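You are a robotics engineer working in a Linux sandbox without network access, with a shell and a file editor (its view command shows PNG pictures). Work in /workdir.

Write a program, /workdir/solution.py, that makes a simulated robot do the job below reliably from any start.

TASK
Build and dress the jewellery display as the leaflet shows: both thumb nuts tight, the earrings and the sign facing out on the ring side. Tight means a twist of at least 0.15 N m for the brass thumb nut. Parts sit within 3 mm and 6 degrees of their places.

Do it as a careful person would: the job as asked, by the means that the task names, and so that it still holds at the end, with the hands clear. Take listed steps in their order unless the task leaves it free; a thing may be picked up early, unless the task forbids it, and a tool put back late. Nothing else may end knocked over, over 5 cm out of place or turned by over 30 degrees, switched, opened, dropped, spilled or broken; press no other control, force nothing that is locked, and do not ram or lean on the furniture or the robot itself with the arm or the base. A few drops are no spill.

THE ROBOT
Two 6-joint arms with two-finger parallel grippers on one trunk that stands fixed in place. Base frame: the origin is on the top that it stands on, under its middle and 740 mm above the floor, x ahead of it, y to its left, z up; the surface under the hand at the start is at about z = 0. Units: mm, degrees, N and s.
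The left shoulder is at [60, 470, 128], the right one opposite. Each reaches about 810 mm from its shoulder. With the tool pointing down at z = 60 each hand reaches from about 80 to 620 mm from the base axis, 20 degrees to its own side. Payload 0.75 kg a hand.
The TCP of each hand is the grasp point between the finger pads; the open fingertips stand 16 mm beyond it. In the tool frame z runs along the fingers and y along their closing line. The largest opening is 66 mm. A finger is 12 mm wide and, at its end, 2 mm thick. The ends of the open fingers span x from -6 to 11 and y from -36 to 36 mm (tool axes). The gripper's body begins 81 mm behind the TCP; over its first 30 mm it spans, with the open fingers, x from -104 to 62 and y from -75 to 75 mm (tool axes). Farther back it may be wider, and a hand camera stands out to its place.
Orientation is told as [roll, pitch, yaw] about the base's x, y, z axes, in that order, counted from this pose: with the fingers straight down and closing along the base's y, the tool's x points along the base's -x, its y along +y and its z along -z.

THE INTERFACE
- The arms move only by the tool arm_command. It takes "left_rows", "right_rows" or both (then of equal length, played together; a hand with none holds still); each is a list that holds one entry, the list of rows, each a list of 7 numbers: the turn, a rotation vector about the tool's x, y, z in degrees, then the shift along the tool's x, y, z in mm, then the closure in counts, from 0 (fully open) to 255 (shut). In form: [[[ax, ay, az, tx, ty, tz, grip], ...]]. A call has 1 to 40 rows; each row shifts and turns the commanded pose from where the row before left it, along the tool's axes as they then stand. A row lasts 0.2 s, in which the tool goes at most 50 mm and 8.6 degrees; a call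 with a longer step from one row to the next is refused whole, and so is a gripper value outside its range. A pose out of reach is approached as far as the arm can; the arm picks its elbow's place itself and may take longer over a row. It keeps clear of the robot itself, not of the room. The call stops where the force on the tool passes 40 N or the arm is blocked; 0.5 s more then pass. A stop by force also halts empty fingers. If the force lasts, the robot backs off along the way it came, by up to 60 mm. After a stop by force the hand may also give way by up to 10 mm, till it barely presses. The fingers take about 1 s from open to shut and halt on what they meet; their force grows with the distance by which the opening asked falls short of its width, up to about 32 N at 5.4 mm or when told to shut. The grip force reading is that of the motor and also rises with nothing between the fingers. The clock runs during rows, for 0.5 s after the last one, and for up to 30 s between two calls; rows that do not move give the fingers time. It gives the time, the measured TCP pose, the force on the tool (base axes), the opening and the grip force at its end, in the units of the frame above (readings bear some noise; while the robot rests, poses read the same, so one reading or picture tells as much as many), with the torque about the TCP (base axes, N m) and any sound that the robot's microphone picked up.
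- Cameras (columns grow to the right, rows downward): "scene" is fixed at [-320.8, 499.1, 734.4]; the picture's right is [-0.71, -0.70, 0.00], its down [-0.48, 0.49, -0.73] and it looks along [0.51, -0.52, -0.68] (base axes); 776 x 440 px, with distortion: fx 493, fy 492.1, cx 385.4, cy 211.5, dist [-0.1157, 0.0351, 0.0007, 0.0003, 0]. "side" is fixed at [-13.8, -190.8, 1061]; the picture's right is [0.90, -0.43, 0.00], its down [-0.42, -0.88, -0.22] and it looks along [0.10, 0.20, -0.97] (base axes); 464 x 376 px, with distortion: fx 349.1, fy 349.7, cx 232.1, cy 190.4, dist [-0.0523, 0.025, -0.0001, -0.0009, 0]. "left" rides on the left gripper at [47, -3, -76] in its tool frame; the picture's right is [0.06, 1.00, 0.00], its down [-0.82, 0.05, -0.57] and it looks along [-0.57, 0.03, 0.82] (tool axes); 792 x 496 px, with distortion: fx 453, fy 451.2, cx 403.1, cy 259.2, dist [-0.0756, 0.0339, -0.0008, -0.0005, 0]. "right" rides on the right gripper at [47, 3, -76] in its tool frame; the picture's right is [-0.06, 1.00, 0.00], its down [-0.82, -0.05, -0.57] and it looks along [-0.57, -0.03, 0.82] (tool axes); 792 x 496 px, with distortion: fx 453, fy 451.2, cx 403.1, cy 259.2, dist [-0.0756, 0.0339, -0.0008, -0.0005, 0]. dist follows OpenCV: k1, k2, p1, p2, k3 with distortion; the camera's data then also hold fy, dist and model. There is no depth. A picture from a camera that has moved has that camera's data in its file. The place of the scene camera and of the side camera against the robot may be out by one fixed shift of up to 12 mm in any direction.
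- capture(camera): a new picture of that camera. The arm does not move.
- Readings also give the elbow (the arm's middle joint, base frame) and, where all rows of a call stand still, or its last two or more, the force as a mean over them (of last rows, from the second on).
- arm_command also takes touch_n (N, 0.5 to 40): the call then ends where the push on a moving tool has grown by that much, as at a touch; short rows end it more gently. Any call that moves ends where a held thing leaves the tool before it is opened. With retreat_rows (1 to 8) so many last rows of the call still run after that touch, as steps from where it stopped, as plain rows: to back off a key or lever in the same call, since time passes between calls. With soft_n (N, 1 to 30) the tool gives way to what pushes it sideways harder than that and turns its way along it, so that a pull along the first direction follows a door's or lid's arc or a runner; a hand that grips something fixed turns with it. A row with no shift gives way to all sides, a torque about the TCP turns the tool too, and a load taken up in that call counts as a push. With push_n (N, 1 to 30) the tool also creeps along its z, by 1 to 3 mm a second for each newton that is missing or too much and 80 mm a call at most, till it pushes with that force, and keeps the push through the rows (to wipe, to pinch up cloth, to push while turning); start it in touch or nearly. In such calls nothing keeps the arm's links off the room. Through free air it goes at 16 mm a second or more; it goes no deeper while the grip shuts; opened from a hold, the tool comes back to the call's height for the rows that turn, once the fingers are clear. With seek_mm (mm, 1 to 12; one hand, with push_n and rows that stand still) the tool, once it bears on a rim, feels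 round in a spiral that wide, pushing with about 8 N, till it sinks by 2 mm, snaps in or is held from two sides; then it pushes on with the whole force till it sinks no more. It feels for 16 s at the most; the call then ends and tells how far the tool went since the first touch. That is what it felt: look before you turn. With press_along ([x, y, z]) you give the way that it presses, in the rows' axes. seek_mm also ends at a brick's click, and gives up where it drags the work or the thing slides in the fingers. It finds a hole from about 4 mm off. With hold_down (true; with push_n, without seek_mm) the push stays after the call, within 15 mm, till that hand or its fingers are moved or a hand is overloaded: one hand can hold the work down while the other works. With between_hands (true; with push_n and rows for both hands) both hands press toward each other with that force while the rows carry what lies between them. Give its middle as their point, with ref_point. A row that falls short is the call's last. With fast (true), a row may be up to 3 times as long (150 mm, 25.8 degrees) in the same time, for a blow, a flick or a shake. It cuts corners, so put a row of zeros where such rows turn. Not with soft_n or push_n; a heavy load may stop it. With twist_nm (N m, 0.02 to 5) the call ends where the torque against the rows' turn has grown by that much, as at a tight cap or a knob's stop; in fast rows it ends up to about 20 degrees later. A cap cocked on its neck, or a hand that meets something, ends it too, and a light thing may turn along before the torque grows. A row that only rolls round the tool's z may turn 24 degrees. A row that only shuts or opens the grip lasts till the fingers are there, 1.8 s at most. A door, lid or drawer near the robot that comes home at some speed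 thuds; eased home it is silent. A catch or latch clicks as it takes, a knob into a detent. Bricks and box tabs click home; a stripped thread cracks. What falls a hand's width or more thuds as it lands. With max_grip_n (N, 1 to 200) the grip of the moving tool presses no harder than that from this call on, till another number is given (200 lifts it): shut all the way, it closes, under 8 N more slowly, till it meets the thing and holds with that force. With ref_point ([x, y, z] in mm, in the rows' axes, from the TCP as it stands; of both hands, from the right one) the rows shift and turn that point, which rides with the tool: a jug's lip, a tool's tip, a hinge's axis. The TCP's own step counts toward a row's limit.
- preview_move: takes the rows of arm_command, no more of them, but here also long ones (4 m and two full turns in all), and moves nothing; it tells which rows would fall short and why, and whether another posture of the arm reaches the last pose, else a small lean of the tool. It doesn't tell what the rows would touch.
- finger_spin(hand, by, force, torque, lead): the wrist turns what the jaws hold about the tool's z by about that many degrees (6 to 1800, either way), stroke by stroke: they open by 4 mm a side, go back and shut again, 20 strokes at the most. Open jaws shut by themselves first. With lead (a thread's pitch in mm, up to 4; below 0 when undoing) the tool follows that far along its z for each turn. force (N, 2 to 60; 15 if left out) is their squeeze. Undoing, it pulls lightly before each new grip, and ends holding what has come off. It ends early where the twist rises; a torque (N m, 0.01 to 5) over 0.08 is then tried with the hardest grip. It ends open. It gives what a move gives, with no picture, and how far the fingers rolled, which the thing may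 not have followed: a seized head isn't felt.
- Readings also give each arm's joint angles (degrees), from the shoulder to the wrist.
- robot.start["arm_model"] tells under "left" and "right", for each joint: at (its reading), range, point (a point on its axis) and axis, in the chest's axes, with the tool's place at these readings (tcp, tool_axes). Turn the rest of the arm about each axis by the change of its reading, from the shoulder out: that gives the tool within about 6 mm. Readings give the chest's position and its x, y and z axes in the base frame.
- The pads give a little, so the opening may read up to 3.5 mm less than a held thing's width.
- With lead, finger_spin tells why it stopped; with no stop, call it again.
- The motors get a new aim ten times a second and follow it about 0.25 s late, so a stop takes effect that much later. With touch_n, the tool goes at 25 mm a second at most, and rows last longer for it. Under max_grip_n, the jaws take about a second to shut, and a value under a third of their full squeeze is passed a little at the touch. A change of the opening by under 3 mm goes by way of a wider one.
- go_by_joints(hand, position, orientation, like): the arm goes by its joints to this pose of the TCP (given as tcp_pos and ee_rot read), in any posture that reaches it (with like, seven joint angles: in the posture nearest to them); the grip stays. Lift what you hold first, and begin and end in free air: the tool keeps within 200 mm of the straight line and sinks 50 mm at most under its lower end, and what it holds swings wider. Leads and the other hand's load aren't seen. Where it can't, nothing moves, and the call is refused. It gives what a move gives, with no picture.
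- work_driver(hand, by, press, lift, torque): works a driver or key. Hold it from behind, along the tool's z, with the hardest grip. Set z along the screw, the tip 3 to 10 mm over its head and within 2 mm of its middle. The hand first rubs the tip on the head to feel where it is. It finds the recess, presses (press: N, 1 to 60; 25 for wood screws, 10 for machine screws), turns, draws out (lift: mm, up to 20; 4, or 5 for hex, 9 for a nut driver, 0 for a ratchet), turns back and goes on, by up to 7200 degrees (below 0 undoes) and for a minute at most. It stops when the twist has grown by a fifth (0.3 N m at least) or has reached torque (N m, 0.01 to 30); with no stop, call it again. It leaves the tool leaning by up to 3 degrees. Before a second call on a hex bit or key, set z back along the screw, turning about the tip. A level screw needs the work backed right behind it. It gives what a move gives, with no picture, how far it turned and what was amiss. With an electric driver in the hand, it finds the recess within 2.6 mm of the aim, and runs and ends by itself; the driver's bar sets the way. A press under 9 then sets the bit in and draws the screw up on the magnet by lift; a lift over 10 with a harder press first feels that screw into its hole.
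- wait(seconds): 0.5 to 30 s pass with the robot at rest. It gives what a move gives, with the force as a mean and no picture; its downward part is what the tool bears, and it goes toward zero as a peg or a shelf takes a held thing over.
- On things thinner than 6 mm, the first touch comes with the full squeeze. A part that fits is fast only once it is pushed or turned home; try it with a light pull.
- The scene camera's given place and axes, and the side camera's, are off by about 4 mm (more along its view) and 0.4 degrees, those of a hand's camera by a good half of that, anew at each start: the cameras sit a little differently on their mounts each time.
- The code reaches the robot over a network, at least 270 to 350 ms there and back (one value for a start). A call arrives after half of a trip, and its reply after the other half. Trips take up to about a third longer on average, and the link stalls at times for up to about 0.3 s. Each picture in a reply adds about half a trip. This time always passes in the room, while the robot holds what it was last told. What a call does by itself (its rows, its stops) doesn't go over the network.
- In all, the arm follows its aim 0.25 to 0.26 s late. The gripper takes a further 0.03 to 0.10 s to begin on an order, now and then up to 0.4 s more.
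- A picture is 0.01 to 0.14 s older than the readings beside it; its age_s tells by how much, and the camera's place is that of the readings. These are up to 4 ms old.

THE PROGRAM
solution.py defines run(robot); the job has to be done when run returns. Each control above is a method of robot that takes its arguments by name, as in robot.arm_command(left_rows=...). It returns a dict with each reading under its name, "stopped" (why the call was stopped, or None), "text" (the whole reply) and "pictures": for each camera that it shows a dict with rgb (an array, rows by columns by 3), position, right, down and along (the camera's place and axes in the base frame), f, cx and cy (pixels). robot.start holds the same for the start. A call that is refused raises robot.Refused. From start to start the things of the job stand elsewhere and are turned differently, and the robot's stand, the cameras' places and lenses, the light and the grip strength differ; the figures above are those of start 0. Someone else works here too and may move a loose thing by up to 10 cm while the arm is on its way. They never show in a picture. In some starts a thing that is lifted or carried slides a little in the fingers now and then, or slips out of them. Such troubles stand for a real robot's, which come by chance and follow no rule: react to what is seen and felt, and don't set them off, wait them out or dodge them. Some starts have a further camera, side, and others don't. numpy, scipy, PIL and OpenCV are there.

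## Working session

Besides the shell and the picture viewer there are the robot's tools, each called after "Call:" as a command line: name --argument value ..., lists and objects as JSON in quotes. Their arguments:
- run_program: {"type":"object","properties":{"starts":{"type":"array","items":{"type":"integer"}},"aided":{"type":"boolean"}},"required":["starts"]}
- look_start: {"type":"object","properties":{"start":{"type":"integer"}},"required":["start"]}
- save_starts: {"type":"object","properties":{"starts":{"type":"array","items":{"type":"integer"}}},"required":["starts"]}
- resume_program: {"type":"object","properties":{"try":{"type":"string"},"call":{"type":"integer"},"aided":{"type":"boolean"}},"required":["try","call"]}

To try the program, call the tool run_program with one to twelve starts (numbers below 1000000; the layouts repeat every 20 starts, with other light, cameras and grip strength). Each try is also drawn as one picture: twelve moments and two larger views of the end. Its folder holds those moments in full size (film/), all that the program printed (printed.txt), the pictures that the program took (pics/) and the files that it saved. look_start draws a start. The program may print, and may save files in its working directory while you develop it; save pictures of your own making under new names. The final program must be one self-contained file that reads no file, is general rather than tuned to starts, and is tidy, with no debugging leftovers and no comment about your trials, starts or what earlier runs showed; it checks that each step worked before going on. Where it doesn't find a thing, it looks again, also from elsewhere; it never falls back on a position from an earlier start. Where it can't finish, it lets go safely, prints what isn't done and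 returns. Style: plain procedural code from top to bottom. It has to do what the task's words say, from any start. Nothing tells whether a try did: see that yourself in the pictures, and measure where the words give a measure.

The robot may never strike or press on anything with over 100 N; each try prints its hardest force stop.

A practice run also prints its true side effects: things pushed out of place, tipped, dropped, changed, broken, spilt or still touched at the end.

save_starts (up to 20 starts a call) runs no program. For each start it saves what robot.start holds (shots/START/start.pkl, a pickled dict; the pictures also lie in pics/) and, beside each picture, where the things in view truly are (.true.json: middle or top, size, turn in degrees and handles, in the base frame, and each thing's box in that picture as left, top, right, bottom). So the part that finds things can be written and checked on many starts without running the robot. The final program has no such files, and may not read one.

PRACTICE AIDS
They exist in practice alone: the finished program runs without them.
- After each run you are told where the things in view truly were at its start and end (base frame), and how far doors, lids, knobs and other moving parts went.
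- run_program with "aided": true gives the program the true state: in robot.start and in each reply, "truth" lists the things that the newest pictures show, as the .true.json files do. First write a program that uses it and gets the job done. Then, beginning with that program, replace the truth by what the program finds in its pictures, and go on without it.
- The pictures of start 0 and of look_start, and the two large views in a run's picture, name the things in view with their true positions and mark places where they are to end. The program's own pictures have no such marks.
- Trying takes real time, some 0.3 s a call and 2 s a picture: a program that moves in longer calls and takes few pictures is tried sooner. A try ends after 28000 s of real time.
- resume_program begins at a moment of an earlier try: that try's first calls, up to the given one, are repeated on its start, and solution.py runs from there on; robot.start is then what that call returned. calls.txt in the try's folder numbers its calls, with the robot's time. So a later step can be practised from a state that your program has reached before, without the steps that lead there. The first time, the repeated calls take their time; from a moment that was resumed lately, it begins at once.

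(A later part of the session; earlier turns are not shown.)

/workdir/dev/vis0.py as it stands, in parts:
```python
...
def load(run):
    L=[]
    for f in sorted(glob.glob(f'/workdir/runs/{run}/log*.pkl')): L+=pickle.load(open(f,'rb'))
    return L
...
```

View /workdir/v/end051.png

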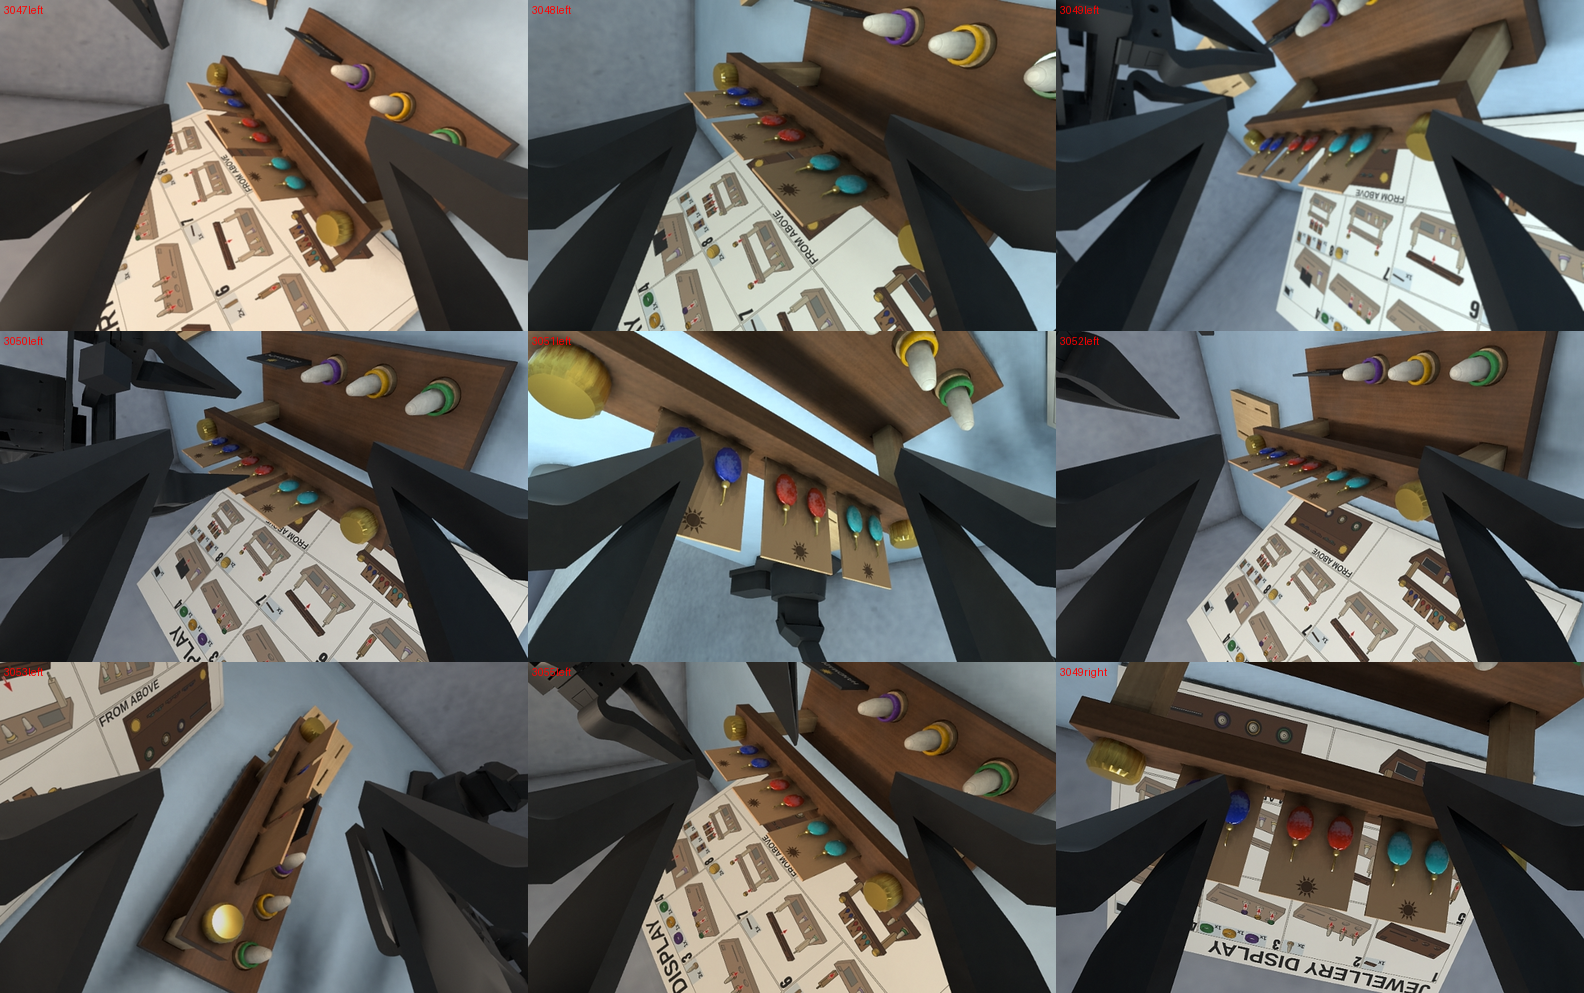

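```bash
cd /workdir; python - <<'PY'
import glob,os,json,numpy as np
from PIL import Image,ImageDraw
num=lambda f:int(os.path.basename(f).split('_')[0])
def views(run,P,maxd=1e9):
    out=[]
    for f in sorted(glob.glob('runs/%s/pics/*.json'%run),key=num):
        if 'true' in f: continue
        c=json.load(open(f));d=np.array(P)-c['position'];z=d@c['along']
        if z<=0: continue
        u,v=c['cx']+c['f']*(d@c['right'])/z,c['cy']+c['f']*(d@c['down'])/z
        if 50<u<740 and 45<v<450 and np.linalg.norm(d)<maxd: out.append((f[:-5]+'.png',u,v,np.linalg.norm(d)))
    return out
W,H=528,331
im=Image.new('RGB',(W*3,H*2))
vs=[x for x in views('051_start3049',[385,66,36],330) if x[2]<170 or 300<x[1]<500]
for k,(f,u,v,d) in enumerate(vs[-6:]):
    p=Image.open(f).resize((W,H),Image.LANCZOS);ImageDraw.Draw(p).text((4,4),f[-14:],fill=(255,0,0));im.paste(p,(k%3*W,k//3*H))
im.save('v/jade.png')
im=Image.new('RGB',(W*3,H*2));k=0
for run,P in [('050_start3045',[265,243,5]),('051_start3048',[221,279,5]),('051_start3049',[357,376,5]),('051_start3053',[314,317,8]),('051_start3053',[162,-320,8])]:
    vs=[x for x in views(run,P,200) if abs(x[1]-403)<70 and abs(x[2]-230)<160]
    print(run,[(os.path.basename(f),round(u),round(v),round(d)) for f,u,v,d in vs])
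    for f,u,v,d in vs[-1:]:
        p=Image.open(f).convert('RGB');D=ImageDraw.Draw(p);D.ellipse([u-40,v-40,u+40,v+40],outline=(255,0,0))
        p=p.resize((W,H),Image.LANCZOS);ImageDraw.Draw(p).text((4,4),f[10:],fill=(255,0,0));im.paste(p,(k%3*W,k//3*H));k+=1
im.save('v/retry.png')
PY
```

```text
050_start3045 [('257_left.png', 412, 91, 158)]
051_start3048 [('271_left.png', 401, 102, 159)]
051_start3049 [('266_left.png', 410, 96, 158)]
051_start3053 [('427_left.png', 411, 128, 141), ('431_left.png', 398, 200, 100)]
051_start3053 [('458_right.png', 380, 102, 138)]
```

View /workdir/v/jade.png

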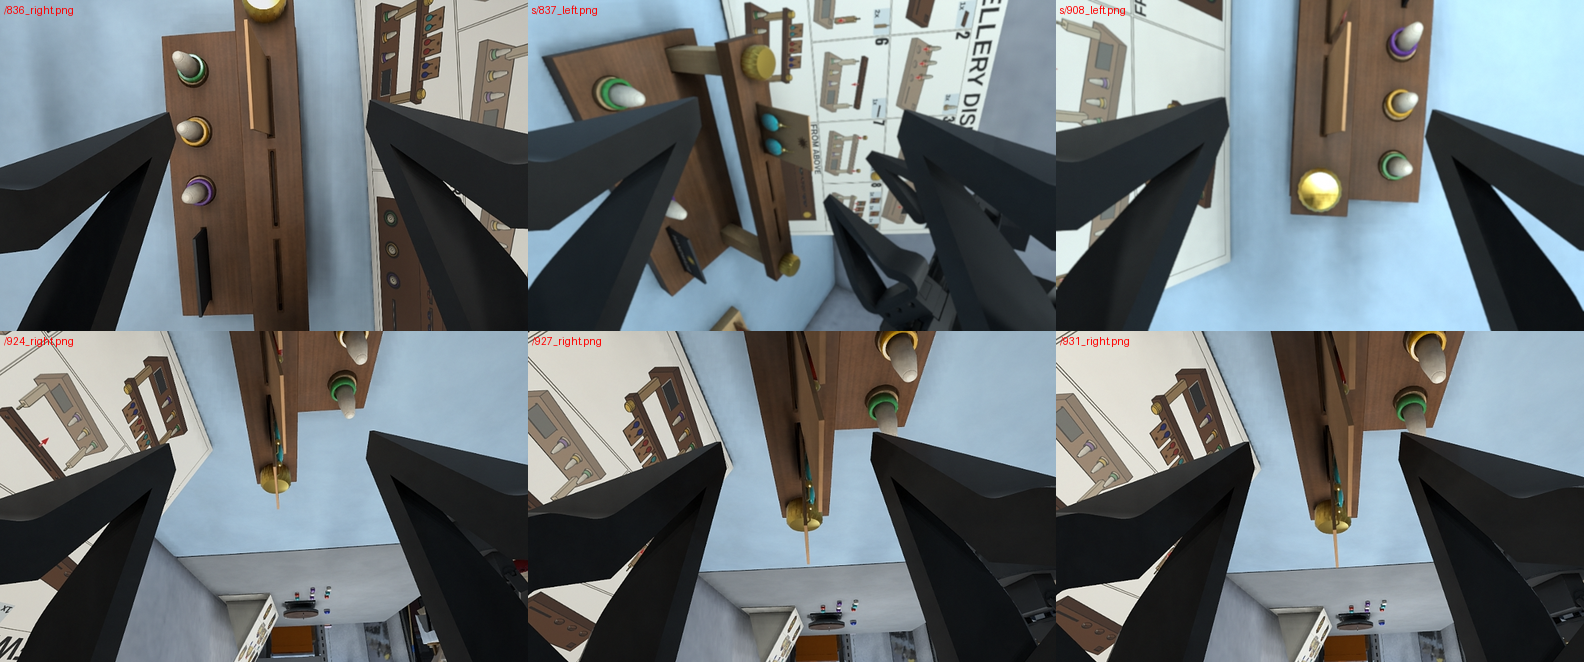

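View /workdir/v/retry.png

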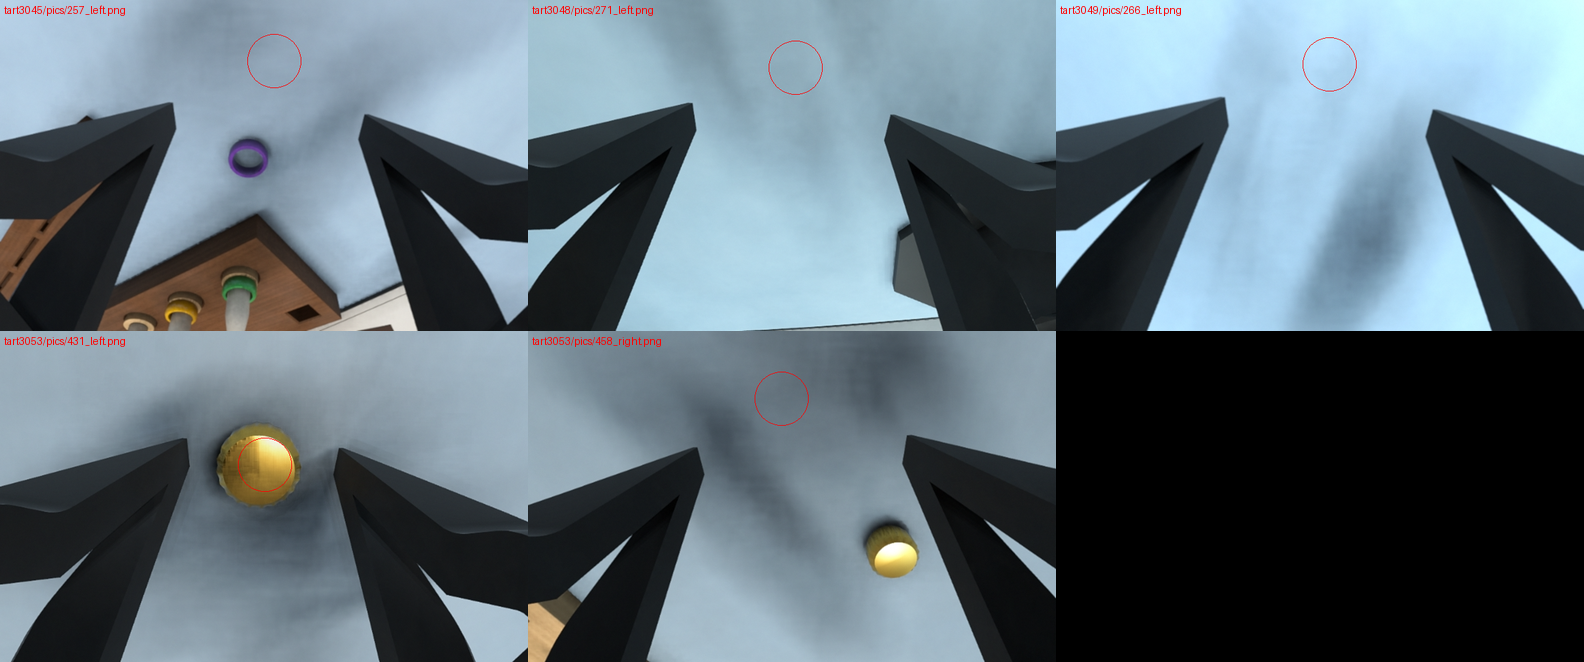

